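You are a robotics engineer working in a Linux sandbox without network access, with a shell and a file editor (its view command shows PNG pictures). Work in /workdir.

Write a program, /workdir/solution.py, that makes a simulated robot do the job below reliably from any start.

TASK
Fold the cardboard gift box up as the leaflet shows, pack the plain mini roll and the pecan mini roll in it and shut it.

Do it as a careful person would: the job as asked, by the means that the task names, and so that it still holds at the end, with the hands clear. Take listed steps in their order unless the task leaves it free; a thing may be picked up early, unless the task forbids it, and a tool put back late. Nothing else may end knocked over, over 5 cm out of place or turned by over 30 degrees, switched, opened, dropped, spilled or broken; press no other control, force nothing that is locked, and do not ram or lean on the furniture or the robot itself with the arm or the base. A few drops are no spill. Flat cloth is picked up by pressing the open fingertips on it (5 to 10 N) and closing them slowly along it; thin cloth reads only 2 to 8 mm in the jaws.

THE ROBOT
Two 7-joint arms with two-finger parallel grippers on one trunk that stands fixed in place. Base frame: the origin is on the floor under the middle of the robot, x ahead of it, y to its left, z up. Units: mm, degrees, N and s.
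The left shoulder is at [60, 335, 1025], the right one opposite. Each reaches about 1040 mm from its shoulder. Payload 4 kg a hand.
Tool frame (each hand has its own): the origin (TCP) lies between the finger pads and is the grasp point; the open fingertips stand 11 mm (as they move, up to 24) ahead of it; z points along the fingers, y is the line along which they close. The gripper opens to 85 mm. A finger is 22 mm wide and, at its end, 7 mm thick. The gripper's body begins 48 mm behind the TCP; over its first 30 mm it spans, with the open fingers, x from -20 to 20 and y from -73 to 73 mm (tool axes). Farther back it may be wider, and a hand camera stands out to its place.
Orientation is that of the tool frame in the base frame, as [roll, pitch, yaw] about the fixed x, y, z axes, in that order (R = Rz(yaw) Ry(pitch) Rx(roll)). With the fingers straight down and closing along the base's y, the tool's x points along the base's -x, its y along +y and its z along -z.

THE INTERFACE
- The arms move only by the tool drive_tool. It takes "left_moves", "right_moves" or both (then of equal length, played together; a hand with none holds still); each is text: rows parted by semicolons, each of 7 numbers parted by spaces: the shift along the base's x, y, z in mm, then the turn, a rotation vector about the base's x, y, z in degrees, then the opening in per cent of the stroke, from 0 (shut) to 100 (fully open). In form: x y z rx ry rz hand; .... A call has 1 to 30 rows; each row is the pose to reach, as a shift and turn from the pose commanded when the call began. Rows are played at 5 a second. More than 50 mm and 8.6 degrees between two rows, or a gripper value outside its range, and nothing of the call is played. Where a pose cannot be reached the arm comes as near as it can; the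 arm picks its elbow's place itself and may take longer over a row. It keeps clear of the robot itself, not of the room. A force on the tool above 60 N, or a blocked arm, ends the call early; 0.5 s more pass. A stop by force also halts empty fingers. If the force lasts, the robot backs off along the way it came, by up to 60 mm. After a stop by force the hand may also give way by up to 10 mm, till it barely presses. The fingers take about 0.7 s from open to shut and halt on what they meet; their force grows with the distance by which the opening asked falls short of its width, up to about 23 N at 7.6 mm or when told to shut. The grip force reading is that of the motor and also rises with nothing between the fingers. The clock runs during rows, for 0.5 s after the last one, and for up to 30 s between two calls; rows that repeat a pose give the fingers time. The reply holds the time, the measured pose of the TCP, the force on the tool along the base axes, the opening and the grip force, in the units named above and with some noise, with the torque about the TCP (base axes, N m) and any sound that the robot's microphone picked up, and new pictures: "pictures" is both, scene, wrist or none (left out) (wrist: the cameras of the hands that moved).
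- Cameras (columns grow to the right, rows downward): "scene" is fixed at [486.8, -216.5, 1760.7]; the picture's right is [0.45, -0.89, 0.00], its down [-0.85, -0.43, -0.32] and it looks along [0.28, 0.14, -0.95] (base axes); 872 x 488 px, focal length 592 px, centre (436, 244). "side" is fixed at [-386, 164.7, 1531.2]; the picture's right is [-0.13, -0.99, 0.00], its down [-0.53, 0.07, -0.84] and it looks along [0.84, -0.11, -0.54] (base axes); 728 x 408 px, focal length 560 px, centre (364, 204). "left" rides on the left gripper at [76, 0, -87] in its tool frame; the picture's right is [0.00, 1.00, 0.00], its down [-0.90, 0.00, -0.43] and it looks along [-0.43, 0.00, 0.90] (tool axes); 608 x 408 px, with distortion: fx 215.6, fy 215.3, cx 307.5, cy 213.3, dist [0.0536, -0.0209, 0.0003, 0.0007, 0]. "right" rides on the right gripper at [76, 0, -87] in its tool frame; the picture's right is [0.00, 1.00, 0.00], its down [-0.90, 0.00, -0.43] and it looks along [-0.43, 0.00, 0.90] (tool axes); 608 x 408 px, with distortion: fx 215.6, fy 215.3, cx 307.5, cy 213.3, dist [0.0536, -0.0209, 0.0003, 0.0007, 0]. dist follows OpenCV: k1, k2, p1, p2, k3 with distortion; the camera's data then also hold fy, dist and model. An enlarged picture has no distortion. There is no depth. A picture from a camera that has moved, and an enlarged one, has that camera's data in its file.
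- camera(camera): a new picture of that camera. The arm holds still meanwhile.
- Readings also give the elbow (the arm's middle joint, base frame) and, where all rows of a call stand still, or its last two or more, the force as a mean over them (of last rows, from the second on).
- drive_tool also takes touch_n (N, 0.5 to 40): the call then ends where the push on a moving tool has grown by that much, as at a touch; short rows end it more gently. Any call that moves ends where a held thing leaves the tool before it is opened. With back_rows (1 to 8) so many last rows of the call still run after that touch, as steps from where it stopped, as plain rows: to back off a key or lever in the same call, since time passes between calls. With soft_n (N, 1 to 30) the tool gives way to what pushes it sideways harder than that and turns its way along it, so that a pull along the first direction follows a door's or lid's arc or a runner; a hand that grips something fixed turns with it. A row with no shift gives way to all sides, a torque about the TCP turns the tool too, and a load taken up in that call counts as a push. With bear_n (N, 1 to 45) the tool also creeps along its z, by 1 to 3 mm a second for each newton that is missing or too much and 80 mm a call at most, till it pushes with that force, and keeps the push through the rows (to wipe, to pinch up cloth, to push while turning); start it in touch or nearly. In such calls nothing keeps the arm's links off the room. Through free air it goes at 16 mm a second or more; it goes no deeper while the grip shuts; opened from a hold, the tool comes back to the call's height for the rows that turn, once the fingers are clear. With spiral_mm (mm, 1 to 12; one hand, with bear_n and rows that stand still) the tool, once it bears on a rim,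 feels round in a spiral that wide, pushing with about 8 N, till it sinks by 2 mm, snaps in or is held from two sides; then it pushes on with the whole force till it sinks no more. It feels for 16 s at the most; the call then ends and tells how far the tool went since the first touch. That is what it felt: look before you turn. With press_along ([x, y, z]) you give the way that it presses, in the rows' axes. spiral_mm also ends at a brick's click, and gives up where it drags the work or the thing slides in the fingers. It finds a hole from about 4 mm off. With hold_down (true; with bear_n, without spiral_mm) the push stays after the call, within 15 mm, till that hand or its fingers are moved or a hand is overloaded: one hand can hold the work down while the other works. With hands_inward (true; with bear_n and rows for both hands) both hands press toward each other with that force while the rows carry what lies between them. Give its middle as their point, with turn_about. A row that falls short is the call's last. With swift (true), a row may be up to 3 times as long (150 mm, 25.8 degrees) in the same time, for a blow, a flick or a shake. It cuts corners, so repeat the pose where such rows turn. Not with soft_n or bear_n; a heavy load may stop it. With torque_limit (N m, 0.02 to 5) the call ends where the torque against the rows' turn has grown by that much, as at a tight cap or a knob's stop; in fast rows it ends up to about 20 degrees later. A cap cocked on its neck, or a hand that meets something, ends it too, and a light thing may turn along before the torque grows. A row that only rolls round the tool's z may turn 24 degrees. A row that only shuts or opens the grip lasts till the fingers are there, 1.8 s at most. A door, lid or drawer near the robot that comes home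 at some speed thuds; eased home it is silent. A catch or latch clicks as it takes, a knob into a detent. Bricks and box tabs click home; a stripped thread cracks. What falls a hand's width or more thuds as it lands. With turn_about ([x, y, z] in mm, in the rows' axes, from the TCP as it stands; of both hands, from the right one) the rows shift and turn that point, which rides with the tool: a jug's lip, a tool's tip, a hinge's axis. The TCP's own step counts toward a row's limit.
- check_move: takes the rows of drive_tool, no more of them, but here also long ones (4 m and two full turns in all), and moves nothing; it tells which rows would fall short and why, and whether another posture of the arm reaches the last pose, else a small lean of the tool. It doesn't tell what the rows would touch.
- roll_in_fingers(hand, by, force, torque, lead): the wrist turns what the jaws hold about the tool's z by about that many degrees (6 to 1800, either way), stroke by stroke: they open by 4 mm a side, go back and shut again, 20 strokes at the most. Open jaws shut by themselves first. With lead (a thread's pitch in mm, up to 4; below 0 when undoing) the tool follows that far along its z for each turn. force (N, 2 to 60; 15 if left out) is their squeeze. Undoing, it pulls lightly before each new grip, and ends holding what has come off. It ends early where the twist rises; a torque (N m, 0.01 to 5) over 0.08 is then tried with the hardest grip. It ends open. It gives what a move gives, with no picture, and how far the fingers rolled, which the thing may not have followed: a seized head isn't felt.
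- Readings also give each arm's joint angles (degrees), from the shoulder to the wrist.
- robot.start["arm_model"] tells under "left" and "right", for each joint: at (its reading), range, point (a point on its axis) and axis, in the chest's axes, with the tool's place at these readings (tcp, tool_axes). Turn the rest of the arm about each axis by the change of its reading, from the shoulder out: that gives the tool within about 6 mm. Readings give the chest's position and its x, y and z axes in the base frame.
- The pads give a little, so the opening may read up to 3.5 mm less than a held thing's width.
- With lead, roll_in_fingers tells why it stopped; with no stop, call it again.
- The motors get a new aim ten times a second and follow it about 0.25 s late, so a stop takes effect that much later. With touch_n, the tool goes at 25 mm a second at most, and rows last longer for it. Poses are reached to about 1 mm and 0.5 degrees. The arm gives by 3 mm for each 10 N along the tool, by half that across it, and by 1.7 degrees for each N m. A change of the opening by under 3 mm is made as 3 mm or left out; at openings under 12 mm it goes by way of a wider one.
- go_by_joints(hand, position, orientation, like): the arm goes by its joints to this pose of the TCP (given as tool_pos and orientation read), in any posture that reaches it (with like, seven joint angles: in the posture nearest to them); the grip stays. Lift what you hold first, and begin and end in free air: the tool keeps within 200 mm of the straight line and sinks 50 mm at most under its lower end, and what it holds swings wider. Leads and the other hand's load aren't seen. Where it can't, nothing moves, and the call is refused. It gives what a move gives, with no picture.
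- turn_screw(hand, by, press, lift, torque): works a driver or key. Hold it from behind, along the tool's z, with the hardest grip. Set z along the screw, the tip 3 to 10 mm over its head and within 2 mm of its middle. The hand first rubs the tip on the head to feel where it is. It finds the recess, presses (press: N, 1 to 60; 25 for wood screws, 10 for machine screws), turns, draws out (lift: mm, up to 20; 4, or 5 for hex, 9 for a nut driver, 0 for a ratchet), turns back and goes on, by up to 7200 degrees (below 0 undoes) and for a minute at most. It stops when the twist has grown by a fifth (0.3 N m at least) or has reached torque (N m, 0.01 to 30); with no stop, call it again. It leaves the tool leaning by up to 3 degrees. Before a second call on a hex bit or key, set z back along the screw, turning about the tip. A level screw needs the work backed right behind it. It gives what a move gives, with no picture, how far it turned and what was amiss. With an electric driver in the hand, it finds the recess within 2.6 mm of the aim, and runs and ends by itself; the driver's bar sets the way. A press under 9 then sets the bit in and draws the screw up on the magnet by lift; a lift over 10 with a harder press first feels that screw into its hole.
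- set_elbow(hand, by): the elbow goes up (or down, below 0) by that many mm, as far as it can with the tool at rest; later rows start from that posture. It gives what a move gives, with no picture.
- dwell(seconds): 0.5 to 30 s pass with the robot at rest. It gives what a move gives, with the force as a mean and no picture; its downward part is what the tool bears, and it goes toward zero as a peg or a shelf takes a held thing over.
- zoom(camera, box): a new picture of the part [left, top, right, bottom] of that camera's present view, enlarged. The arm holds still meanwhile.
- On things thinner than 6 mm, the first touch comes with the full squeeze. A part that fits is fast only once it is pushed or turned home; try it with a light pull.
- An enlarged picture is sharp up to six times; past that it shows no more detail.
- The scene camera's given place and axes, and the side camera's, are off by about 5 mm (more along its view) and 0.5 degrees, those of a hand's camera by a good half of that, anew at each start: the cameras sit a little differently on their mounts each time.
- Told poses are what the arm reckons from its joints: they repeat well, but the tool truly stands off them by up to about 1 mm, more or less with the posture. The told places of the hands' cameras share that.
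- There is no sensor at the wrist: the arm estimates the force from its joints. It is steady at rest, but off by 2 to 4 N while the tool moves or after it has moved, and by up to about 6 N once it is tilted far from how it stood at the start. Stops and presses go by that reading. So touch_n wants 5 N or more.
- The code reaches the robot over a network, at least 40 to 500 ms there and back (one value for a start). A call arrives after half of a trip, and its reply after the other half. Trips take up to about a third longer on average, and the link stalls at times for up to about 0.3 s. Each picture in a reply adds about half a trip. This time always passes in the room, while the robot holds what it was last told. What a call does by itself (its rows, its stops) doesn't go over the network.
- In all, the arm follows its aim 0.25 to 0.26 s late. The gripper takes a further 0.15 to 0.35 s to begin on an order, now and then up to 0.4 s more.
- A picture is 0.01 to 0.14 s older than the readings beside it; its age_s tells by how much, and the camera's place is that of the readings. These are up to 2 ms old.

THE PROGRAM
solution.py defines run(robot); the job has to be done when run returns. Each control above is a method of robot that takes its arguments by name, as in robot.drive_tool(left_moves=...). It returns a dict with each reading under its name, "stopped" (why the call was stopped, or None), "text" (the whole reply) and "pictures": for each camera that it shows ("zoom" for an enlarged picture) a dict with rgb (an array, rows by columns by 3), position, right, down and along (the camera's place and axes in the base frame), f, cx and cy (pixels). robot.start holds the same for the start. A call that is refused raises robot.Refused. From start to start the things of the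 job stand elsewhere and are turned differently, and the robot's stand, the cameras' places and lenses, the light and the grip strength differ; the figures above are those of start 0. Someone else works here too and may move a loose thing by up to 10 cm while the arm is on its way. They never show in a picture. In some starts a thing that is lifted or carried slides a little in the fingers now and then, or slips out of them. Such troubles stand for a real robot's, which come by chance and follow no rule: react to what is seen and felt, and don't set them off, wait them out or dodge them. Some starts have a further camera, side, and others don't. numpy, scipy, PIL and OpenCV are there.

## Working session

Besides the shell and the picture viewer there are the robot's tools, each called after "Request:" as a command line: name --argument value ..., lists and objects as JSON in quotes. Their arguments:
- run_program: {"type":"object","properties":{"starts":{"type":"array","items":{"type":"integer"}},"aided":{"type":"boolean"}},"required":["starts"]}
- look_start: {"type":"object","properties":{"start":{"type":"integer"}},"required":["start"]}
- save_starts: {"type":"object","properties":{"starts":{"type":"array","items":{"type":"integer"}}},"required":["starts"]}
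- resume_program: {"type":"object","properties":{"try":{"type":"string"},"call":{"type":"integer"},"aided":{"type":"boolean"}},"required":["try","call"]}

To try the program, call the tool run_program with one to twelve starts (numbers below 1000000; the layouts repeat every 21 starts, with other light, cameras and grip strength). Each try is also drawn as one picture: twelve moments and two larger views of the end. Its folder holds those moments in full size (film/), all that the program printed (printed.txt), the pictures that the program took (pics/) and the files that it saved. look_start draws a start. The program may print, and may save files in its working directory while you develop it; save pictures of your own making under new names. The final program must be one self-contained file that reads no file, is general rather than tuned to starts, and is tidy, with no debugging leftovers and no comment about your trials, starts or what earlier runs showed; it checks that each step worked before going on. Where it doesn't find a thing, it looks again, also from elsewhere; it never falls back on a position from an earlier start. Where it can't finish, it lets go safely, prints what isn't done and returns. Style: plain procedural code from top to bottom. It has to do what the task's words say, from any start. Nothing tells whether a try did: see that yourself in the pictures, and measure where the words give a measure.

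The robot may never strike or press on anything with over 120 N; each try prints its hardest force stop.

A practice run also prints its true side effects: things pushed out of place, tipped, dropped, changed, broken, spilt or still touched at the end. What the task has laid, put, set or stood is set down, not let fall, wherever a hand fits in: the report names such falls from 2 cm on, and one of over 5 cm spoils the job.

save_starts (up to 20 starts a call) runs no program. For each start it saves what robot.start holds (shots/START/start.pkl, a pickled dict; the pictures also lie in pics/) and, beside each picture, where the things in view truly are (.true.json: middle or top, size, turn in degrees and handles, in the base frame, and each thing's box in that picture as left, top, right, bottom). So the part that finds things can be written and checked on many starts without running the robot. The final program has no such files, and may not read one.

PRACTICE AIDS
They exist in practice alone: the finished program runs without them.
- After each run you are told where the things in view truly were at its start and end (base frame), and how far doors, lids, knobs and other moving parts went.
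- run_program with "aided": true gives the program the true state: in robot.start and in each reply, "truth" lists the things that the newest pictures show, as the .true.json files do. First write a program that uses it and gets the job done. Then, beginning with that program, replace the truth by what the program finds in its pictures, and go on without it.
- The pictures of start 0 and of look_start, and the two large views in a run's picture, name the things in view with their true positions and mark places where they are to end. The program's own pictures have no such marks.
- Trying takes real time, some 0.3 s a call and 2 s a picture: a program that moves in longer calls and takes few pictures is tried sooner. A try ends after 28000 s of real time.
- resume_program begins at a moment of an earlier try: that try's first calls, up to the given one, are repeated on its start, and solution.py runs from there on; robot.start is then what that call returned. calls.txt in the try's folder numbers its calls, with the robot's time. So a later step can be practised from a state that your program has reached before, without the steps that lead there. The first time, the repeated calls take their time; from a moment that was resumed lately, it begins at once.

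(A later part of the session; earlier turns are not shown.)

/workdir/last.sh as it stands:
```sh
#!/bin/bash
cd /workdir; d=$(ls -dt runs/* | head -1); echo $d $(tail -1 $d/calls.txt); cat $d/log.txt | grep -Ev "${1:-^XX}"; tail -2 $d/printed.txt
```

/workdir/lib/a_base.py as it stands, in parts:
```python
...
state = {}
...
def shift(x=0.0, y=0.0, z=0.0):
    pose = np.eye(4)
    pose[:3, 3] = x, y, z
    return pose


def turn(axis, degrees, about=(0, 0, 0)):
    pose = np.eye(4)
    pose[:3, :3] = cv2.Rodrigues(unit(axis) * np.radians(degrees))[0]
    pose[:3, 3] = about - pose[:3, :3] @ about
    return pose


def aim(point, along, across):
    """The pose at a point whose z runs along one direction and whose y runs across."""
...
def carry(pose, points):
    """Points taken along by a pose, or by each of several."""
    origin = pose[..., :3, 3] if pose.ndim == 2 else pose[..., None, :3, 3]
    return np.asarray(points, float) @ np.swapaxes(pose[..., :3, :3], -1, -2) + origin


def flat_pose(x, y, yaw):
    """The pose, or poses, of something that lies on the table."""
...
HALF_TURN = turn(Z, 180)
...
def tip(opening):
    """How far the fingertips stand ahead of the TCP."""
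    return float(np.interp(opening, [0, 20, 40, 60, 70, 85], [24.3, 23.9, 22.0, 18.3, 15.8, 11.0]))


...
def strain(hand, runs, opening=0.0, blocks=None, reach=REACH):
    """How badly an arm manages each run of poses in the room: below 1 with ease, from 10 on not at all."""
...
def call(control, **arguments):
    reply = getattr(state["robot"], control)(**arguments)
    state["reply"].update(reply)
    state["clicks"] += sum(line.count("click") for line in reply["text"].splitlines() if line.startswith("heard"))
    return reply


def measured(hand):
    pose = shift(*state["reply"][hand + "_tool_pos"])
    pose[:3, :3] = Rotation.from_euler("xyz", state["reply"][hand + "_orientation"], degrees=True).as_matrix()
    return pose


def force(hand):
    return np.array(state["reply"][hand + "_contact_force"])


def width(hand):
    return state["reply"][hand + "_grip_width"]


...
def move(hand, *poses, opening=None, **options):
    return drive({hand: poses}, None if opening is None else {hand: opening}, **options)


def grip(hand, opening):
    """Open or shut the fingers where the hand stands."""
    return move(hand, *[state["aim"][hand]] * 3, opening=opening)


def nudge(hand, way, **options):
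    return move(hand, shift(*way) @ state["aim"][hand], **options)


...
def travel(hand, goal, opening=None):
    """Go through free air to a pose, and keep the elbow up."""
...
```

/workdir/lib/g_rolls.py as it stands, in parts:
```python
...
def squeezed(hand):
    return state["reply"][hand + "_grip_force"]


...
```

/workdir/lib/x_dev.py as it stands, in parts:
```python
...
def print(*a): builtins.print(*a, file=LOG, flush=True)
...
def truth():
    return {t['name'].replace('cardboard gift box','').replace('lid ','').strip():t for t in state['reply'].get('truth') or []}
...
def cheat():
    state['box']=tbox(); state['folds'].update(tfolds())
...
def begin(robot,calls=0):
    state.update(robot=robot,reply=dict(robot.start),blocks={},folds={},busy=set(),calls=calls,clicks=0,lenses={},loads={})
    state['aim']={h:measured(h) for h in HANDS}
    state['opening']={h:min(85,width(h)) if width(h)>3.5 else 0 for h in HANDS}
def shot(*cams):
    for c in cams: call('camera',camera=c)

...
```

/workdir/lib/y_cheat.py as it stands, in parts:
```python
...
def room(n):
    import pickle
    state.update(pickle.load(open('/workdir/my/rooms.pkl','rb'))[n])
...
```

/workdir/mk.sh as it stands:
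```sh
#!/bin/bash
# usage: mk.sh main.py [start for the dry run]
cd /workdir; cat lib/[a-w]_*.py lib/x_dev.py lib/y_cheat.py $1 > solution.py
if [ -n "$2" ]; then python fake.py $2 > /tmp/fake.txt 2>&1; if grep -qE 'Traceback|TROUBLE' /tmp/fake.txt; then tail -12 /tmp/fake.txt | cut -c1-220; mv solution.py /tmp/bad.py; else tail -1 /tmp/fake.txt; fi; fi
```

View /workdir/runs/067_start17/film.png

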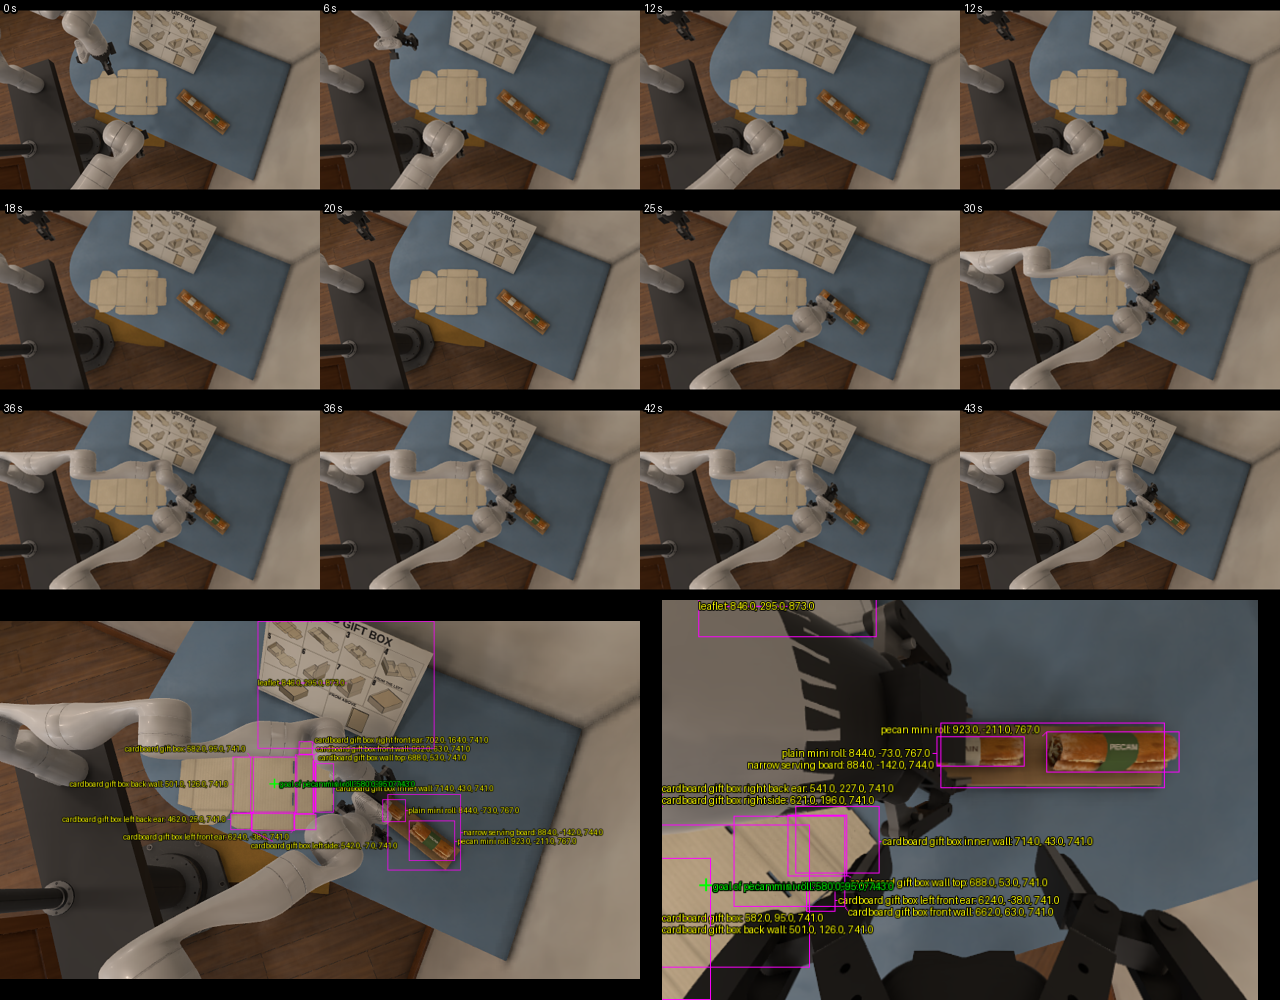

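```bash
cd /workdir && cut -c1-400 runs/067_start17/calls.txt | tail -9; grep -A4 DIRECT runs/067_start17/log.txt
```

```text
14 30.5 s drive_tool
15 30.7 s camera
16 31.8 s drive_tool
17 33.6 s drive_tool
18 35.9 s drive_tool
19 37.4 s drive_tool
20 39.1 s drive_tool
21 40.5 s drive_tool
22 42.4 s drive_tool
DIRECT left 1.2128688915404156 {'cost': 2.25, 'pose': array([[-0.9,  0. ,  0.5, -7.4],
       [ 0.1,  1. ,  0.2, -2.8],
       [-0.5,  0.2, -0.9, 15.6],
       [ 0. ,  0. ,  0. ,  1. ]]), 'way': array([ 0. , -0.2,  1. ]), 'open': np.float64(58.0), 'shut': np.float64(34.5)}
PLAN 0.0 [0. 0.] left [582.  95.] 69 
```

```bash
cd /workdir && cat > src/e33.py <<'EOF'
def run(robot):
    begin(robot); room(17)
    h='left'
    def show(tag):
        call('camera',camera=h); t=truth().get('plain mini roll')
        print(tag,'w',width(h),'g',squeezed(h),force(h),measured(h)[:3,3],t and (t['centre'],t['yaw'],t['tilt']), t and carry(np.linalg.inv(measured(h)),t['centre']))
    show('start')
    call('zoom',camera='left',box=[150,200,460,408])
    for o in (52,48,44,40.8,37.6,34.4):
        grip(h,o); show(o); print('    ',state['reply']['text'][:100].replace('\n','|'))
    call('zoom',camera='left',box=[150,200,460,408])
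    nudge(h,12*Z,step=4); show('up')
EOF
./mk.sh src/e33.py
```

```text
(no output)
```

Request:
resume_program --try "067_start17" --call 17 --aided true

```text
start 17: the program ran to its end; ended at 48 s after 17 calls; force stops 0; side effects: gx plain broken; gx plain is still touched; picture: runs/068_start17/film.png
truly, at the start (base frame, mm): cardboard gift box middle [582.0, 95.0, 741.0], turned 69.0 degrees; plain mini roll middle [844.0, -72.0, 767.0], turned -60.0 degrees; cardboard gift box inside top [580.0, 95.0, 743.0], turned 69.0 degrees; pecan mini roll middle [923.0, -211.0, 767.0], turned -60.0 degrees; cardboard gift box right back ear middle [541.0, 227.0, 741.0], turned to 0.0 degrees (shut 90.0, open 0.0); cardboard gift box back wall middle [501.0, 126.0, 741.0], turned to -0.0 degrees (shut 90.0, open 0.0); cardboard gift box right lid wing middle [458.0, 247.0, 741.0], turned to 0.0 degrees (shut 90.0, open 0.0); cardboard gift box lid middle [426.0, 155.0, 741.0], turned to -0.0 degrees (shut 90.0, open 0.0); cardboard gift box right side middle [621.0, 196.0, 741.0], turned to 0.0 degrees (shut 90.0, open 0.0); cardboard gift box left side middle [542.0, -7.0, 741.0], turned to 0.0 degrees (shut 90.0, open 0.0); cardboard gift box left front ear middle [624.0, -38.0, 741.0], turned to -0.0 degrees (shut 90.0, open 0.0); cardboard gift box lid flap middle [354.0, 183.0, 741.0], turned to 0.0 degrees (shut 90.0, open 0.0); cardboard gift box left back ear middle [462.0, 25.0, 741.0], turned to 0.0 degrees (shut 90.0, open 0.0); cardboard gift box left lid wing middle [388.0, 65.0, 741.0], turned to 0.0 degrees (shut 90.0, open 0.0); cardboard gift box right front ear middle [702.0, 164.0, 741.0], turned to -0.0 degrees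 (shut 90.0, open 0.0); cardboard gift box front wall middle [662.0, 63.0, 741.0], turned to -0.0 degrees (shut 90.0, open 0.0)
truly, at the end (base frame, mm): cardboard gift box middle [582.0, 95.0, 741.0], turned 69.0 degrees; plain mini roll middle [846.0, -71.0, 770.0], turned -60.0 degrees; cardboard gift box inside top [580.0, 95.0, 743.0], turned 69.0 degrees; pecan mini roll middle [923.0, -211.0, 767.0], turned -60.0 degrees; narrow serving board middle [884.0, -141.0, 744.0], turned -150.0 degrees; cardboard gift box inner wall middle [714.0, 43.0, 741.0], turned to -0.0 degrees (shut 90.0, open 0.0); cardboard gift box wall top middle [688.0, 53.0, 741.0], turned to -0.0 degrees (shut 90.0, open 0.0); cardboard gift box left front ear middle [624.0, -38.0, 741.0], turned to -0.0 degrees (shut 90.0, open 0.0); cardboard gift box front wall middle [662.0, 63.0, 741.0], turned to -0.0 degrees (shut 90.0, open 0.0); cardboard gift box right front ear middle [702.0, 164.0, 741.0], turned to -0.0 degrees (shut 90.0, open 0.0); cardboard gift box left side middle [542.0, -7.0, 741.0], turned to 0.0 degrees (shut 90.0, open 0.0); cardboard gift box right side middle [621.0, 196.0, 741.0], turned to 0.0 degrees (shut 90.0, open 0.0); leaflet middle [846.0, 295.0, 873.0], turned -47.0 degrees; cardboard gift box left back ear middle [462.0, 25.0, 741.0], turned to 0.0 degrees (shut 90.0, open 0.0); cardboard gift box back wall middle [501.0, 126.0, 741.0], turned to -0.0 degrees (shut 90.0, open 0.0); cardboard gift box right back ear middle [541.0, 227.0, 741.0], turned to 0.0 degrees (shut 90.0, open 0.0)
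truly, parts that move: cardboard gift box right back ear turns from 90 (shut) to 0 (open) degrees: 0 at the start, 0 to 0 on the way, 0 at the end; cardboard gift box back wall turns from 90 (shut) to 0 (open) degrees: -0 at the start, -0 to -0 on the way, -0 at the end; cardboard gift box right lid wing turns from 90 (shut) to 0 (open) degrees: 0 at the start, 0 to 0 on the way, 0 at the end; cardboard gift box lid turns from 90 (shut) to 0 (open) degrees: -0 at the start, -0 to -0 on the way, -0 at the end; cardboard gift box right side turns from 90 (shut) to 0 (open) degrees: 0 at the start, 0 to 0 on the way, 0 at the end; cardboard gift box left side turns from 90 (shut) to 0 (open) degrees: 0 at the start, 0 to 0 on the way, 0 at the end; cardboard gift box left front ear turns from 90 (shut) to 0 (open) degrees: -0 at the start, -0 to -0 on the way, -0 at the end; cardboard gift box lid flap turns from 90 (shut) to 0 (open) degrees: 0 at the start, 0 to 0 on the way, 0 at the end
```

```bash
cd /workdir && ./last.sh; ls $(ls -dt runs/* | head -1)/pics
```

```text
runs/068_start17 34 48.0 s camera
start w 58.3 g 0.0 [-2.5  3.7 -2.6] [837.6 -66.9 781.6] ([844.0, -72.0, 767.0], -60.0, 0) [ 1.   0.4 16.7]
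52 w 52.4 g 0.1 [-2.5  3.8 -3.4] [838.1 -65.9 781.5] ([844.0, -72.0, 767.0], -60.0, 0) [ 0.3 -0.5 16.8]
     taken
48 w 48.3 g 0.0 [-2.6  3.8 -3.2] [838.1 -65.9 781.5] ([844.0, -72.0, 767.0], -60.0, 0) [ 0.3 -0.5 16.8]
     taken
44 w 44.3 g 0.0 [-2.7  3.7 -3.2] [838.1 -65.9 781.5] ([844.0, -72.0, 767.0], -60.0, 0) [ 0.3 -0.5 16.8]
     taken
40.8 w 41.3 g 0.1 [-2.7  3.7 -3.4] [838.1 -65.9 781.5] ([844.0, -72.0, 767.0], -60.0, 0) [ 0.3 -0.5 16.8]
     taken
37.6 w 38.1 g 1.4 [-2.6  3.9 -3. ] [838.  -65.9 781.7] ([844.0, -71.0, 767.0], -60.0, 1) [ 1.1  0.  16.6]
     taken
    STOP stopped in row 3 (left hand): the held thing left the tool; the commanded pose is now the measured o
34.4 w 34.8 g 0.1 [-1.9  4.5 -3.4] [838.3 -65.6 781. ] ([845.0, -72.0, 767.0], -60.0, 2) [-0.5  0.1 16.8]
     taken
up w 35.1 g 0.2 [-1.7  1.7 -4.4] [837.7 -65.7 792.7] ([846.0, -71.0, 773.0], -60.0, 1) [ 2.6  1.  21.8]
024_left.json
024_left.png
025_zoom.json
025_zoom.png
028_left.json
028_left.png
030_left.json
030_left.png
032_left.json
032_left.png
035_left.json
035_left.png
037_left.json
037_left.png
039_left.json
039_left.png
040_zoom.json
040_zoom.png
043_left.json
043_left.png
```

```bash
cd /workdir && python -c "
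from PIL import Image
d='runs/068_start17/pics/'
ims=[Image.open(d+n).convert('RGB') for n in ('025_zoom.png','040_zoom.png')]
print(ims[0].size)
W=sum(i.width for i in ims); o=Image.new('RGB',(W,ims[0].height)); x=0
for i in ims: o.paste(i,(x,0)); x+=i.width
o=o.resize((1200,int(o.height*1200/W))); o.save('my/z1.png')"
```

```text
(608, 410)
```

View /workdir/my/z1.png

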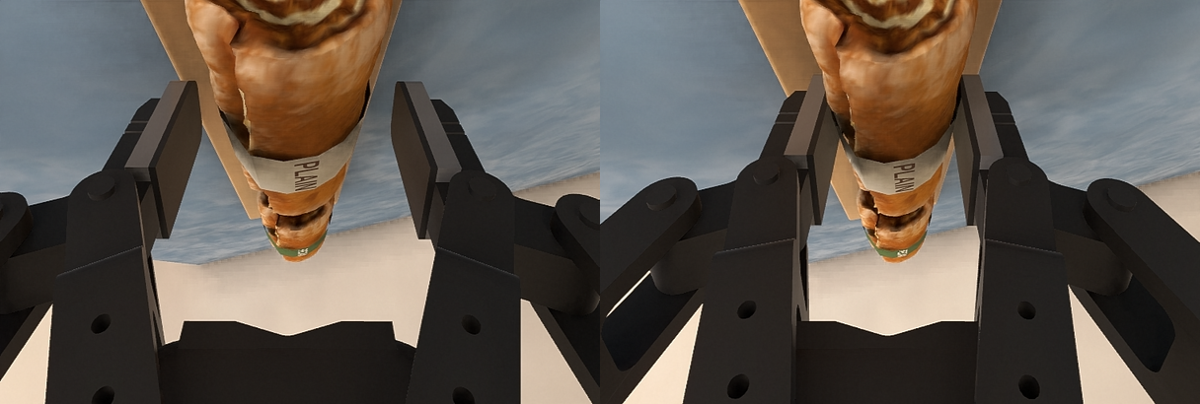

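```bash
cd /workdir && cat src/e30.py src/e31.py; ls runs | tail -8; for r in $(ls -d runs/06[3-6]*); do echo $r; cut -c1-160 $r/log.txt | head -50; done; python - <<'EOF'
import json,glob
f=glob.glob('/workdir/shots/17/pics/*scene.true.json')[0]
d=json.load(open(f)); d=d if isinstance(d,list) else d.get('things',d)
for t in d:
    if 'roll' in t['name'] or 'board' in t['name'].split(): print(t)
EOF
```

```text
def run(robot):
    begin(robot); cheat(); room(11)
    shot('scene'); T=truth(); print({k:v for k,v in T.items() if 'roll' in k})
    t=T['plain mini roll']; R=flat_pose(*t['centre'][:2],t['yaw']); h='right'
    for k,g in enumerate([R@shift(0,0,170)@aim((0,0,0),-Z,-Y), R@shift(0,0,28)@turn(X,-50)@shift(z=110)@aim((0,0,0),-Z,X), R@shift(-50,0,28)@turn(Y,-45)@shift(z=110)@aim((0,0,0),-Z,Y)]):
        g=min([g,g@HALF_TURN],key=lambda p:strain(h,[p],85))
        print(strain(h,[g],85))
        try: travel(h,g,85)
        except Trouble as e: print(e); continue
        shot(h)
def rl(n):
    t=truth().get(n+' mini roll'); return t and (t['centre'],t['yaw'],t['tilt'],t['foot_top_z'],{k:v for k,v in t.items() if k not in('name','centre','yaw','tilt','size','box','foot_top_z')})
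def run(robot):
    begin(robot); cheat(); room(11)
    shot('scene'); T=truth(); h='right'
    for n,cross,ws in (('plain',0,(38,37,36,35)),('pecan',0,(39,37,35,33,31,28))):
        t=T[n+' mini roll']; R=flat_pose(*t['centre'][:2],t['yaw'])
        g=R@shift(0,0,27)@turn(X,cross)@aim((0,0,0),-Z,Y)@shift(z=11-tip(42))
        g=min([g,g@HALF_TURN],key=lambda p:strain(h,[p],60))
        travel(h,shift(z=60)@g@shift(z=-40),60); shot(h); move(h,g@shift(z=-40),g,step=15); print(n,rl(n),force(h))
        for w in ws:
            grip(h,w); a=(width(h),state['reply'][h+'_grip_force'],force(h))
            move(h,shift(z=25)@g,step=4,may_stop=True); call('dwell',seconds=1); b=(width(h),state['reply'][h+'_grip_force'],force(h)); shot(h)
            print(w,a,b,rl(n))
            move(h,g,step=4); grip(h,50)
        shot(h); print('after',rl(n))
        move(h,g@shift(z=-60))
064_start11
065_start11
066_start11
067_start0
067_start16
067_start17
067_start6
068_start17
runs/063_start9
== 13 shut_lid #365
PLAN 0.9 [0.  0.4 0.6] left [423. -53.] -60  [[-0.7, 0.3, -0.7], [61.1, -74.3, 72.0]]
stroke #377 | l[-30. 150. 128.] e[ 0.2  1.1 -0.4] F[ 0.   0.2 -1. ] w62.1 | box[1. 0. 1.] y0 t0 FL=58 RFE=90 LW=93 WT=94 FW=90 IW=86 RS=90 RW=94 BW=44 LBE=87 RB
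   holder #377 | r[ 61. -73.  68.] e[ 0.2  1.6 11. ] F[-0.7 -3.3 27.1] w0.0 | box[1. 0. 1.] y0 t0
stroke #378 | l[-29. 103. 161.] e[ 0.5  0.8 -0.5] F[ 0.7  1.  -2.1] w62.1 | box[-0.  1.  2.] y0 t0 LID=3 BW=63
   holder #378 | r[ 61. -73.  68.] e[ 0.1  1.5 11. ] F[-0.7 -3.6 26.9] w0.0 | box[-0.  1.  2.] y0 t0
stroke #379 | l[-30.  52. 174.] e[ 0.3  1.  -0.5] F[ 0.1  1.4 -1.5] w62.1 | box[-0.  1.  2.] y0 t0 LID=5 RBE=89 LBE=89 BW=81
   holder #379 | r[ 61. -73.  68.] e[ 0.1  1.4 11. ] F[-0.8 -3.7 26.7] w0.0 | box[-0.  1.  2.] y0 t0
stroke #380 | l[-29.  34. 175.] e[0.7 1.1 0.2] F[-0.   3.  -0.1] w62.1 | box[-0.  1.  2.] y0 t0 BW=87
   holder #380 | r[ 61. -73.  68.] e[ 0.1  1.3 11. ] F[-0.9 -3.5 26.7] w0.0 | box[-0.  1.  2.] y0 t0
stroke #381 | l[-30.   3. 169.] e[0.1 0.6 0.1] F[1.7 2.8 1.1] w62.1 | box[-0.  1.  2.] y0 t0 LID=21 LS=90 BW=90
   holder #381 | r[ 61. -73.  68.] e[ 0.1  1.3 10.9] F[-1.  -3.7 26.4] w0.0 | box[-0.  1.  2.] y0 t0
stroke #382 | l[-30. -23. 153.] e[0.1 0.6 0.3] F[0.8 1.6 0.6] w62.4 | box[-0.  1.  2.] y0 t1 LID=40
   holder #382 | r[ 61. -73.  68.] e[ 0.1  1.2 10.9] F[-0.8 -3.9 26.9] w0.0 | box[-0.  1.  2.] y0 t1
stroke #383 | l[-30. -10. 152.] e[ 0.   1.  -0.1] F[-1.6  2.7 -0.6] w38.4 | box[-1. -0.  2.] y0 t1
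   holder #383 | r[ 61. -74.  68.] e[ 0.   0.9 10.9] F[-0.3 -4.6 26.1] w0.0 | box[-1. -0.  2.] y0 t1
stroke #384 | l[-30. -24. 143.] e[0.3 0.7 0.2] F[-0.5  2.1 -0.2] w38.4 | box[-1. -0.  1.] y0 t0 FL=62 LID=45
   holder #384 | r[ 61. -73.  68.] e[ 0.   1.7 11. ] F[-1.5 -3.5 24.6] w0.0 | box[-1. -0.  1.] y0 t0
stroke #385 | l[-30. -29. 139.] e[ 0.5 -0.1 -0.1] F[ 0.3  3.6 -1.1] w38.4 | box[-1. -0.  2.] y0 t0 FL=67 LID=47
   holder #385 | r[ 61. -73.  68.] e[ 0.   1.5 10.9] F[-1.3 -4.  24.6] w0.0 | box[-1. -0.  2.] y0 t0
stroke #386 | l[-29. -24. 126.] e[ 0.7 -0.3 -0.8] F[-0.9 -0.6  1. ] w50.9 | box[-0.  1.  1.] y0 t0 FL=77 LID=49
   holder #386 | r[ 61. -73.  68.] e[-0.1  1.5 11. ] F[-1.5 -3.3 24.4] w0.0 | box[-0.  1.  1.] y0 t0
stroke #387 | l[-30. -17. 116.] e[ 0.3  0.4 -0.3] F[-0.   1.7 -0.2] w64.3 | box[-0.  1.  1.] y0 t0 FL=87
   holder #387 | r[ 61. -73.  68.] e[-0.1  1.5 11. ] F[-1.6 -3.4 24.5] w0.0 | box[-0.  1.  1.] y0 t0
stroke #388 | l[-30. -15. 103.] e[ 0.3 -0.1 -0.2] F[2.4 0.8 1.9] w64.3 | box[-0.  1.  1.] y0 t0 FL=89 LID=62 BW=84
   holder #388 | r[ 61. -73.  68.] e[-0.1  1.5 11. ] F[-1.6 -3.1 24.6] w0.0 | box[-0.  1.  1.] y0 t0
stroke #389 | l[-30. -13.  96.] e[ 0.4 -1.1  2.4] F[ 0.5 -0.9  3.8] w65.9 | box[-0.  1.  1.] y0 t0 FL=94 LID=66
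   holder #389 | r[ 61. -73.  68.] e[-0.1  1.5 11. ] F[-1.6 -3.1 24.5] w0.0 | box[-0.  1.  1.] y0 t0
stroke #390 | l[-29.  -8.  88.] e[ 0.7 -0.6  1.8] F[-1.4  1.5  2.5] w67.2 | box[-0.  1.  1.] y0 t0 LID=70 FL=109
   holder #390 | r[ 61. -73.  68.] e[-0.1  1.5 11. ] F[-1.5 -3.2 24.5] w0.0 | box[-0.  1.  1.] y0 t0
stroke #391 | l[-29. -13.  84.] e[0.8 0.  2. ] F[0.5 1.5 5. ] w66.9 | box[-0.  1.  1.] y0 t0 LID=75 FL=103 BW=85
   holder #391 | r[ 61. -73.  68.] e[-0.2  1.6 11. ] F[-1.6 -3.  24.5] w0.0 | box[-0.  1.  1.] y0 t0
    STOP stopped in row 3 (left hand): the held thing left the tool; the commanded pose is now the measured o
stroke #393 | l[-29. -21.  78.] e[ 0.3 -0.3  0.4] F[0.2 0.6 1.1] w63.7 | box[-1.  1.  1.] y0 t0 LID=86 FL=91 BW=87
   holder #393 | r[ 62. -72.  68.] e[ 0.7  2.1 11.1] F[-0.  -0.4 27.7] w0.0 | box[-1.  1.  1.] y0 t0
stroke #394 | l[-30. -24.  70.] e[0.3 1.5 1.4] F[0.4 4.2 2.7] w64.3 | box[-1.  1.  1.] y0 t0 LID=93 FL=87 BW=90
   holder #394 | r[ 62. -72.  68.] e[ 0.7  2.  11.1] F[-0.1 -0.3 28. ] w0.0 | box[-1.  1.  1.] y0 t0
held #395 | l[-30. -24.  70.] e[0.3 1.4 1.3] F[0.5 4.1 2.8] w64.3 | box[-1.  1.  1.] y0 t0
up #396 | l[-30. -26.  83.] e[ 0.2 -0.2 -0.5] F[-0.9  0.9 -1. ] w63.7 | box[-1.  1.  2.] y0 t1 FL=85 BW=88
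later #397 | l[-29. -26.  84.] e[ 0.6  0.1 -0.2] F[-0.   0.9  0.5] w63.7 | box[-1.  1.  2.] y0 t1
seen #404 | box[-0. -0.  1.] y0 t0
runs/064_start11
{'plain mini roll': {'name': 'plain mini roll', 'centre': [403.0, -618.0, 767.0], 'size': [125.0, 42.0, 38.0], 'yaw': -6.0, 'tilt': 0, 'foot_top_z': [748.0, 786
0.0
0.0
10.251657138510051
runs/065_start11
plain ([403.0, -618.0, 767.0], -6.0, 0, [748.0, 786.0], {}) [ 0.4  0.2 -0.7]
44 (44.5, 0.2, array([ 0.4,  0. , -1.2])) (44.5, 0.0, array([-0.4, -1. , -1.5])) ([403.0, -618.0, 767.0], -6.0, 0, [748.0, 786.0], {})
43 (43.1, 0.0, array([ 0.8,  0.4, -0.3])) (43.1, 0.1, array([-0.5,  0. , -0.7])) ([403.0, -618.0, 767.0], -6.0, 0, [748.0, 786.0], {})
42 (42.3, 0.1, array([ 1.4,  1.5, -0.5])) (42.3, 0.0, array([ 1.2,  0.1, -2.3])) ([403.0, -618.0, 767.0], -6.0, 0, [748.0, 786.0], {})
41 (41.2, 0.4, array([ 0. ,  0.3, -1. ])) (41.2, 0.1, array([-0.1,  0.4, -3.5])) ([403.0, -618.0, 767.0], -6.0, 0, [748.0, 786.0], {})
    STOP stopped in row 3 (right hand): the held thing left the tool; the commanded pose is now the measured 
40 (40.0, 0.4, array([-1. , -0.9, -0.9])) (40.0, 0.2, array([ 0.2,  1.8, -1.4])) ([403.0, -618.0, 767.0], -6.0, 2, [748.0, 787.0], {})
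39 (39.5, 0.5, array([-1.2,  2.8, -0.8])) (39.5, 0.8, array([-2.3,  1.1, -2.7])) ([403.0, -618.0, 768.0], -6.0, 7, [747.0, 789.0], {})
after ([403.0, -619.0, 767.0], -6.0, 0, [748.0, 786.0], {})
pecan ([561.0, -642.0, 767.0], -7.0, 0, [748.0, 786.0], {}) [1.4 2.6 2. ]
46 (47.3, 0.6, array([0.8, 0.3, 2.4])) (45.9, 0.2, array([ 0.8,  2.1, -0.8])) ([561.0, -641.0, 767.0], -6.0, 0, [748.0, 786.0], {})
44 (44.5, 0.1, array([1.8, 1.4, 1.8])) (44.5, 0.0, array([ 2.4,  1.3, -2.1])) ([561.0, -642.0, 768.0], -6.0, 4, [747.0, 788.0], {})
42 (42.3, 0.1, array([ 1.6,  0.7, -0.1])) (42.3, 0.4, array([ 1.5,  2.5, -3.2])) ([561.0, -642.0, 768.0], -6.0, 8, [747.0, 789.0], {})
41 (40.0, 0.6, array([ 2. ,  2.1, -0.3])) (40.0, 1.3, array([ 1.1,  0.7, -3.3])) ([562.0, -640.0, 774.0], -6.0, 1, [754.0, 793.0], {})
40 (40.3, 0.7, array([ 0.8,  2. , -0.1])) (40.3, 0.6, array([ 1.4,  1.8, -2.7])) ([562.0, -640.0, 774.0], -6.0, 1, [755.0, 793.0], {})
39 (39.5, 0.9, array([ 0.6,  1.5, -0.9])) (39.5, 0.5, array([ 1.7,  0.9, -3.6])) ([562.0, -640.0, 774.0], -6.0, 1, [754.0, 793.0], {})
after ([563.0, -637.0, 767.0], -5.0, 0, [748.0, 786.0], {})
runs/066_start11
plain ([403.0, -618.0, 767.0], -6.0, 0, [748.0, 786.0], {}) [ 0.2  0.7 -1.2]
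    STOP stopped in row 7 (right hand): the held thing left the tool; the commanded pose is now the measured 
38 (38.9, 1.2, array([-0.1,  0.6, -0.9])) (38.9, 1.0, array([-0.6,  0.5, -2.9])) ([403.0, -618.0, 783.0], -6.0, 5, [762.0, 804.0], {})
37 (38.1, 2.0, array([-1.3,  1.6, -0.8])) (38.1, 1.5, array([-0.8,  0.9, -3.5])) ([403.0, -618.0, 790.0], -6.0, 1, [770.0, 809.0], {})
36 (37.2, 1.9, array([-0.3,  1.6,  0.8])) (36.7, 2.0, array([-0.9, -0.5, -3.2])) ([403.0, -619.0, 792.0], -6.0, 0, [773.0, 811.0], {})
35 (36.4, 2.8, array([ 0.4,  0.1, -1.2])) (36.4, 3.1, array([-1.9,  0.8, -1.9])) ([403.0, -619.0, 791.0], -6.0, 0, [772.0, 809.0], {})
after ([403.0, -619.0, 767.0], -6.0, 0, [748.0, 786.0], {})
pecan ([562.0, -635.0, 767.0], -6.0, 0, [748.0, 786.0], {}) [ 0.1 -0.1  1. ]
39 (39.5, 0.9, array([ 0.3, -0.2,  0.7])) (39.5, 0.8, array([-0.5,  1. , -2.6])) ([562.0, -636.0, 783.0], -6.0, 9, [761.0, 805.0], {})
37 (37.5, 1.8, array([0.6, 1. , 0.5])) (37.5, 1.5, array([-1.8,  2.2, -2.4])) ([562.0, -636.0, 790.0], -6.0, 1, [770.0, 809.0], {})
35 (36.4, 3.1, array([-1.1,  0.8, -0.8])) (36.1, 3.1, array([-0.1,  0.9, -2.7])) ([562.0, -636.0, 792.0], -6.0, 0, [773.0, 811.0], {})
33 (35.3, 4.1, array([0.1, 0.3, 1.4])) (35.3, 4.0, array([-0.7, -1. , -3.1])) ([563.0, -636.0, 791.0], -6.0, 0, [772.0, 810.0], {})
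31 (33.9, 6.0, array([1.4, 1.3, 1.2])) (33.9, 5.6, array([-1.6,  0.7, -2.8])) ([563.0, -636.0, 791.0], -6.0, 0, [772.0, 810.0], {})
28 (31.6, 7.8, array([ 0.2, -0.2,  0. ])) (31.1, 7.5, array([-1.1,  0. , -3.8])) ([563.0, -636.0, 791.0], -6.0, 0, [772.0, 810.0], {})
after ([563.0, -636.0, 767.0], -6.0, 0, [748.0, 786.0], {})
{'name': 'plain mini roll', 'centre': [844.0, -72.0, 767.0], 'size': [125.0, 42.0, 38.0], 'yaw': -60.0, 'tilt': 0, 'foot_top_z': [748.0, 786.0], 'box': [494, 222, 553, 274]}
{'name': 'pecan mini roll', 'centre': [923.0, -211.0, 767.0], 'size': [125.0, 42.0, 38.0], 'yaw': -60.0, 'tilt': 0, 'foot_top_z': [748.0, 786.0], 'box': [557, 272, 619, 326]}
```

```bash
cd /workdir && cat > src/e33.py <<'EOF'
def run(robot):
    begin(robot); room(17)
    h='left'; g=measured(h); ax=flat_pose(0,0,-60)[:3,0]
    def rl():
        call('camera',camera=h); t=truth().get('plain mini roll'); return t and (t['centre'],t['size'],t['yaw'],t['tilt'])
    for dx,dz in ((0,-4),(20,0),(-15,0),(0,0),(0,-4),(20,0)):
        grip(h,56); move(h,shift(*(dx*ax))@shift(z=dz)@g,step=8); out=[]
        for o in (43,40,37,34,31):
            grip(h,o); out.append((round(width(h),1),squeezed(h)))
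        print(dx,dz,out,force(h),rl())
EOF
./mk.sh src/e33.py
```

```text
(no output)
```

Request:
resume_program --try "067_start17" --call 17 --aided true

```text
start 17: the program ran to its end; ended at 98 s after 48 calls; force stops 0; side effects: gx plain broken; gx plain is still touched; picture: runs/069_start17/film.png
truly, at the start (base frame, mm): cardboard gift box middle [582.0, 95.0, 741.0], turned 69.0 degrees; plain mini roll middle [844.0, -72.0, 767.0], turned -60.0 degrees; cardboard gift box inside top [580.0, 95.0, 743.0], turned 69.0 degrees; pecan mini roll middle [923.0, -211.0, 767.0], turned -60.0 degrees; cardboard gift box right back ear middle [541.0, 227.0, 741.0], turned to 0.0 degrees (shut 90.0, open 0.0); cardboard gift box back wall middle [501.0, 126.0, 741.0], turned to -0.0 degrees (shut 90.0, open 0.0); cardboard gift box right lid wing middle [458.0, 247.0, 741.0], turned to 0.0 degrees (shut 90.0, open 0.0); cardboard gift box lid middle [426.0, 155.0, 741.0], turned to -0.0 degrees (shut 90.0, open 0.0); cardboard gift box right side middle [621.0, 196.0, 741.0], turned to 0.0 degrees (shut 90.0, open 0.0); cardboard gift box left side middle [542.0, -7.0, 741.0], turned to 0.0 degrees (shut 90.0, open 0.0); cardboard gift box left front ear middle [624.0, -38.0, 741.0], turned to -0.0 degrees (shut 90.0, open 0.0); cardboard gift box lid flap middle [354.0, 183.0, 741.0], turned to 0.0 degrees (shut 90.0, open 0.0); cardboard gift box left back ear middle [462.0, 25.0, 741.0], turned to 0.0 degrees (shut 90.0, open 0.0); cardboard gift box left lid wing middle [388.0, 65.0, 741.0], turned to 0.0 degrees (shut 90.0, open 0.0); cardboard gift box right front ear middle [702.0, 164.0, 741.0], turned to -0.0 degrees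 (shut 90.0, open 0.0); cardboard gift box front wall middle [662.0, 63.0, 741.0], turned to -0.0 degrees (shut 90.0, open 0.0)
truly, at the end (base frame, mm): cardboard gift box middle [582.0, 95.0, 741.0], turned 69.0 degrees; plain mini roll middle [844.0, -73.0, 767.0], turned -60.0 degrees; cardboard gift box inside top [580.0, 95.0, 743.0], turned 69.0 degrees; pecan mini roll middle [923.0, -212.0, 767.0], turned -60.0 degrees; narrow serving board middle [882.0, -142.0, 744.0], turned -150.0 degrees; cardboard gift box inner wall middle [714.0, 43.0, 741.0], turned to -0.0 degrees (shut 90.0, open 0.0); cardboard gift box left front ear middle [624.0, -38.0, 741.0], turned to -0.0 degrees (shut 90.0, open 0.0); cardboard gift box wall top middle [688.0, 53.0, 741.0], turned to -0.0 degrees (shut 90.0, open 0.0); cardboard gift box front wall middle [662.0, 63.0, 741.0], turned to -0.0 degrees (shut 90.0, open 0.0); cardboard gift box left side middle [542.0, -7.0, 741.0], turned to 0.0 degrees (shut 90.0, open 0.0); cardboard gift box right front ear middle [702.0, 164.0, 741.0], turned to -0.0 degrees (shut 90.0, open 0.0); cardboard gift box left back ear middle [462.0, 25.0, 741.0], turned to 0.0 degrees (shut 90.0, open 0.0); cardboard gift box right side middle [621.0, 196.0, 741.0], turned to 0.0 degrees (shut 90.0, open 0.0); leaflet middle [846.0, 295.0, 873.0], turned -47.0 degrees; cardboard gift box back wall middle [501.0, 126.0, 741.0], turned to -0.0 degrees (shut 90.0, open 0.0); cardboard gift box right back ear middle [541.0, 227.0, 741.0], turned to 0.0 degrees (shut 90.0, open 0.0)
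truly, parts that move: cardboard gift box right back ear turns from 90 (shut) to 0 (open) degrees: 0 at the start, 0 to 0 on the way, 0 at the end; cardboard gift box back wall turns from 90 (shut) to 0 (open) degrees: -0 at the start, -0 to -0 on the way, -0 at the end; cardboard gift box right lid wing turns from 90 (shut) to 0 (open) degrees: 0 at the start, 0 to 0 on the way, 0 at the end; cardboard gift box lid turns from 90 (shut) to 0 (open) degrees: -0 at the start, -0 to -0 on the way, -0 at the end; cardboard gift box right side turns from 90 (shut) to 0 (open) degrees: 0 at the start, 0 to 0 on the way, 0 at the end; cardboard gift box left side turns from 90 (shut) to 0 (open) degrees: 0 at the start, 0 to 0 on the way, 0 at the end; cardboard gift box left front ear turns from 90 (shut) to 0 (open) degrees: -0 at the start, -0 to -0 on the way, -0 at the end; cardboard gift box lid flap turns from 90 (shut) to 0 (open) degrees: 0 at the start, 0 to 0 on the way, 0 at the end
```

```bash
cd /workdir && ./last.sh
```

```text
runs/069_start17 65 97.4 s camera
    STOP stopped in row 3 (left hand): the held thing left the tool; the commanded pose is now the measured o
    STOP stopped in row 3 (left hand): the held thing left the tool; the commanded pose is now the measured o
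0 -4 [(43.2, 0.0), (40.5, 0.6), (35.6, 3.2), (34.3, 0.7), (32.1, 0.1)] [-1.2  2.8 -1.8] ([844.0, -72.0, 767.0], [125.0, 42.0, 38.0], -60.0, 3)
20 0 [(42.9, 0.1), (39.7, 0.1), (36.7, 0.0), (34.0, 0.0), (31.3, 1.3)] [-1.3  2.6 -2.8] ([844.0, -72.0, 767.0], [125.0, 42.0, 38.0], -60.0, 3)
-15 0 [(43.2, 0.0), (40.5, 0.0), (37.3, 0.1), (34.3, 0.1), (30.5, 2.4)] [-1.7  1.6 -2. ] ([844.0, -72.0, 767.0], [125.0, 42.0, 38.0], -60.0, 3)
0 0 [(43.2, 0.1), (40.5, 0.1), (37.3, 0.2), (34.3, 0.1), (30.8, 2.0)] [-2.3  3.8 -2.1] ([845.0, -72.0, 767.0], [125.0, 42.0, 38.0], -60.0, 3)
0 -4 [(43.5, 0.0), (40.5, 0.1), (36.7, 0.1), (33.5, 0.5), (31.3, 1.5)] [-1.4  3.1 -1.5] ([844.0, -74.0, 767.0], [125.0, 42.0, 38.0], -60.0, 3)
20 0 [(43.2, 0.0), (40.0, 0.1), (37.3, 0.1), (34.0, 0.0), (30.5, 2.1)] [-0.9  2.6 -1.3] ([844.0, -73.0, 767.0], [125.0, 42.0, 38.0], -60.0, 3)
```

```bash
cd /workdir && cat > src/e34.py <<'EOF'
def run(robot):
    begin(robot); cheat(); room(11)
    shot('scene'); T=truth(); h='right'
    def rl(n):
        call('camera',camera=h); t=truth().get(n+' mini roll'); return t
    for n,tests in (('plain',((10,30,0,-3.5),(0,0,0,-12),(0,45,0,-7),(0,0,0,-3))),('pecan',((0,0,0,-12),(10,30,0,-3.5),(0,45,25,-7),(25,0,0,-3)))):
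        t=T[n+' mini roll']
        for cross,along,diag,z in tests:
            R=flat_pose(*t['centre'][:2],t['yaw'])
            gs=[R@shift(0,0,27)@turn(Z,diag)@turn(X,cross)@shift(z=z)@turn(Y,along*s)@aim((0,0,tip(36)),-Z,Y)@r for r in (np.eye(4),HALF_TURN) for s in (-1,1)]
            g=min(gs,key=lambda p:strain(h,[p],60))
            o=70 if diag else 54
            travel(h,shift(z=70)@g,o); move(h,g,step=15); out=[]; top=0
            for w in np.arange(46.5+(12.8 if diag else 0),10,-3.2):
                grip(h,w); out.append((round(width(h),1),squeezed(h))); top=max(top,squeezed(h))
                if top>1 and squeezed(h)<0.7*top or top>14: break
            grip(h,o); nudge(h,70*Z); t=rl(n) or t
            print(n,cross,along,diag,z,[x for x in out if x[1]>0.25 or x is out[-1]],t['centre'],t['yaw'],t['tilt'])
EOF
./mk.sh src/e34.py
```

```text
(no output)
```

Request:
run_program --starts '[11]' --aided true

```text
start 11: the program ran to its end; ended at 250 s after 154 calls; force stops 0; side effects: gx plain broken; gx pecan broken; picture: runs/070_start11/film.png
truly, at the start (base frame, mm): cardboard gift box middle [401.0, -216.0, 741.0], turned 151.0 degrees; plain mini roll middle [403.0, -618.0, 767.0], turned -6.0 degrees; cardboard gift box inside top [401.0, -218.0, 743.0], turned 151.0 degrees; pecan mini roll middle [562.0, -635.0, 767.0], turned -6.0 degrees; narrow serving board middle [483.0, -626.0, 744.0], turned -96.0 degrees; cardboard gift box left lid wing middle [406.0, -412.0, 741.0], turned to 0.0 degrees (shut 90.0, open 0.0); cardboard gift box lid flap middle [285.0, -430.0, 741.0], turned to 0.0 degrees (shut 90.0, open 0.0); cardboard gift box lid middle [321.0, -363.0, 741.0], turned to -0.0 degrees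 (shut 90.0, open 0.0); cardboard gift box inner wall middle [469.0, -92.0, 741.0], turned to -0.0 degrees (shut 90.0, open 0.0); cardboard gift box wall top middle [456.0, -116.0, 741.0], turned to -0.0 degrees (shut 90.0, open 0.0); cardboard gift box front wall middle [443.0, -140.0, 741.0], turned to -0.0 degrees (shut 90.0, open 0.0); cardboard gift box left back ear middle [456.0, -343.0, 741.0], turned to 0.0 degrees (shut 90.0, open 0.0); cardboard gift box right front ear middle [348.0, -88.0, 741.0], turned to -0.0 degrees (shut 90.0, open 0.0); cardboard gift box left front ear middle [539.0, -191.0, 741.0], turned to -0.0 degrees (shut 90.0, open 0.0); cardboard gift box right side middle [306.0, -164.0, 741.0], turned to 0.0 degrees (shut 90.0, open 0.0); cardboard gift box back wall middle [360.0, -292.0, 741.0], turned to -0.0 degrees (shut 90.0, open 0.0)
truly, at the end (base frame, mm): cardboard gift box middle [401.0, -216.0, 741.0], turned 151.0 degrees; plain mini roll middle [401.0, -649.0, 758.0], turned -6.0 degrees; cardboard gift box inside top [401.0, -218.0, 743.0], turned 151.0 degrees; pecan mini roll middle [562.0, -631.0, 767.0], turned 19.0 degrees; narrow serving board middle [483.0, -627.0, 744.0], turned -96.0 degrees; cardboard gift box left lid wing middle [406.0, -412.0, 741.0], turned to 0.0 degrees (shut 90.0, open 0.0); cardboard gift box left back ear middle [456.0, -343.0, 741.0], turned to 0.0 degrees (shut 90.0, open 0.0); cardboard gift box inner wall middle [469.0, -92.0, 741.0], turned to -0.0 degrees (shut 90.0, open 0.0); cardboard gift box wall top middle [456.0, -116.0, 741.0], turned to -0.0 degrees (shut 90.0, open 0.0); cardboard gift box front wall middle [443.0, -140.0, 741.0], turned to -0.0 degrees (shut 90.0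, open 0.0); cardboard gift box right front ear middle [348.0, -88.0, 741.0], turned to -0.0 degrees (shut 90.0, open 0.0); cardboard gift box left front ear middle [539.0, -191.0, 741.0], turned to -0.0 degrees (shut 90.0, open 0.0); cardboard gift box lid flap middle [285.0, -430.0, 741.0], turned to 0.0 degrees (shut 90.0, open 0.0); cardboard gift box right side middle [306.0, -164.0, 741.0], turned to 0.0 degrees (shut 90.0, open 0.0); cardboard gift box lid middle [321.0, -363.0, 741.0], turned to -0.0 degrees (shut 90.0, open 0.0); cardboard gift box left side middle [497.0, -268.0, 741.0], turned to 0.0 degrees (shut 90.0, open 0.0)
truly, parts that move: cardboard gift box left lid wing turns from 90 (shut) to 0 (open) degrees: 0 at the start, 0 to 0 on the way, 0 at the end; cardboard gift box lid flap turns from 90 (shut) to 0 (open) degrees: 0 at the start, 0 to 0 on the way, 0 at the end; cardboard gift box lid turns from 90 (shut) to 0 (open) degrees: -0 at the start, -0 to -0 on the way, -0 at the end; cardboard gift box inner wall turns from 90 (shut) to 0 (open) degrees: -0 at the start, -0 to -0 on the way, -0 at the end; cardboard gift box wall top turns from 90 (shut) to 0 (open) degrees: -0 at the start, -0 to -0 on the way, -0 at the end; cardboard gift box front wall turns from 90 (shut) to 0 (open) degrees: -0 at the start, -0 to -0 on the way, -0 at the end; cardboard gift box left back ear turns from 90 (shut) to 0 (open) degrees: 0 at the start, 0 to 0 on the way, 0 at the end; cardboard gift box right front ear turns from 90 (shut) to 0 (open) degrees: -0 at the start, -0 to -0 on the way, -0 at the end
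```

```bash
cd /workdir && ./last.sh
```

```text
runs/070_start11 154 250.1 s camera
plain 10 30 0 -3.5 [(40.3, 0.6), (37.2, 1.3), (35.3, 3.4), (32.8, 6.4), (30.5, 7.8), (27.7, 10.3), (25.5, 10.8), (22.4, 12.5), (19.9, 13.9), (17.9, 18.3)] [402.0, -635.0, 759.0] -6.0 69
plain 0 0 0 -12 [(37.5, 1.0), (34.7, 2.0), (32.8, 6.4), (30.0, 7.6), (28.3, 8.6), (25.2, 11.1), (23.2, 11.6), (19.9, 14.0), (17.1, 13.0)] [401.0, -649.0, 758.0] -6.0 159
plain 0 45 0 -7 [(21.3, 1.3), (19.3, 4.1), (18.5, 9.1), (17.6, 13.6)] [401.0, -649.0, 758.0] -6.0 159
plain 0 0 0 -3 [(18.8, 3.7), (17.1, 7.8), (16.5, 12.9)] [401.0, -649.0, 758.0] -6.0 159
pecan 0 0 0 -12 [(37.2, 2.2), (35.3, 4.3), (33.3, 6.5), (30.8, 8.4), (28.0, 9.5), (25.5, 11.8), (23.5, 12.0), (20.7, 12.9), (18.8, 17.9)] [562.0, -635.0, 767.0] -6.0 0
pecan 10 30 0 -3.5 [(24.9, 0.9), (22.1, 2.2), (19.9, 6.5), (18.8, 11.3), (16.8, 13.6)] [562.0, -634.0, 767.0] -6.0 1
pecan 0 45 25 -7 [(50.1, 0.4), (27.2, 0.4), (24.4, 0.8), (20.7, 0.3), (18.8, 3.6), (17.6, 8.2), (16.8, 11.9)] [563.0, -634.0, 767.0] 19.0 1
pecan 25 0 0 -3 [(21.3, 1.8), (19.3, 4.1), (17.9, 8.1), (17.6, 13.9)] [562.0, -631.0, 767.0] 19.0 1
```

```bash
cd /workdir && cat > src/e35.py <<'EOF'
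def run(robot):
    begin(robot); cheat(); room(11)
    shot('scene'); T=truth(); h='right'
    def rl(n):
        call('camera',camera=h); t=truth().get(n+' mini roll'); return t
    for n,tests in (('plain',((30,15,0),(40,15,0),(50,15,0),(25,40,22))),('pecan',((0,45,0),(45,30,0),(55,0,0),(0,50,-25)))):
        t=T[n+' mini roll']
        for cross,along,diag in tests:
            R=shift(z=t['centre'][2]-740)@flat_pose(*t['centre'][:2],t['yaw'])
            def G(o,sc,sa,r):
                c=np.radians(cross); short=max(-13,((o/2+7)*np.sin(c)-18.5)/np.cos(c))
                return R@turn(Z,diag)@turn(X,cross*sc)@shift(0,0,short+11*np.sin(np.radians(along)))@turn(Y,along*sa)@aim((0,0,tip(o)),-Z,Y)@turn(Z,r)
            k=min(itertools.product((-1,1),(-1,1),(0,180)),key=lambda k:strain(h,[G(44,*k)],60)); 
            o=78 if diag else 50
            way=(R@turn(Z,diag)@turn(X,cross*k[0]))[:3,2]
            try: travel(h,shift(*(60*way))@shift(z=20)@G(o,*k),o)
            except Trouble as e: print(e); continue
            move(h,shift(*(40*way))@G(o,*k),G(o,*k),step=10); out=[]; f0=force(h)
            for w in np.arange(o-0.0,30,-3.2)[1:]+(0.4 if diag else 0.4):
                move(h,*[G(w,*k)]*3,opening=w); out.append((round(width(h),1),squeezed(h),round(float(force(h)[2]-f0[2]))))
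                if squeezed(h)>2.2 and w<41: break
            t=rl(n) or t; a=carry(np.linalg.inv(measured(h)),t['centre']),t['tilt'],t['yaw']
            g=state['aim'][h]
            move(h,shift(z=20)@g,step=4); call('dwell',seconds=2); t=rl(n) or t
            print(n,cross,along,diag,out[-4:],a,'UP',squeezed(h),carry(np.linalg.inv(measured(h)),t['centre']),t['centre'][2],t['tilt'],t['yaw'])
            move(h,shift(z=1)@g,step=4); move(h,*[shift(z=1)@G(46,*k)]*3,opening=46); nudge(h,50*way,step=10); t=rl(n) or t
            print('     after',t['centre'],t['tilt'],t['yaw'])
EOF
./mk.sh src/e35.py
```

```text
(no output)
```

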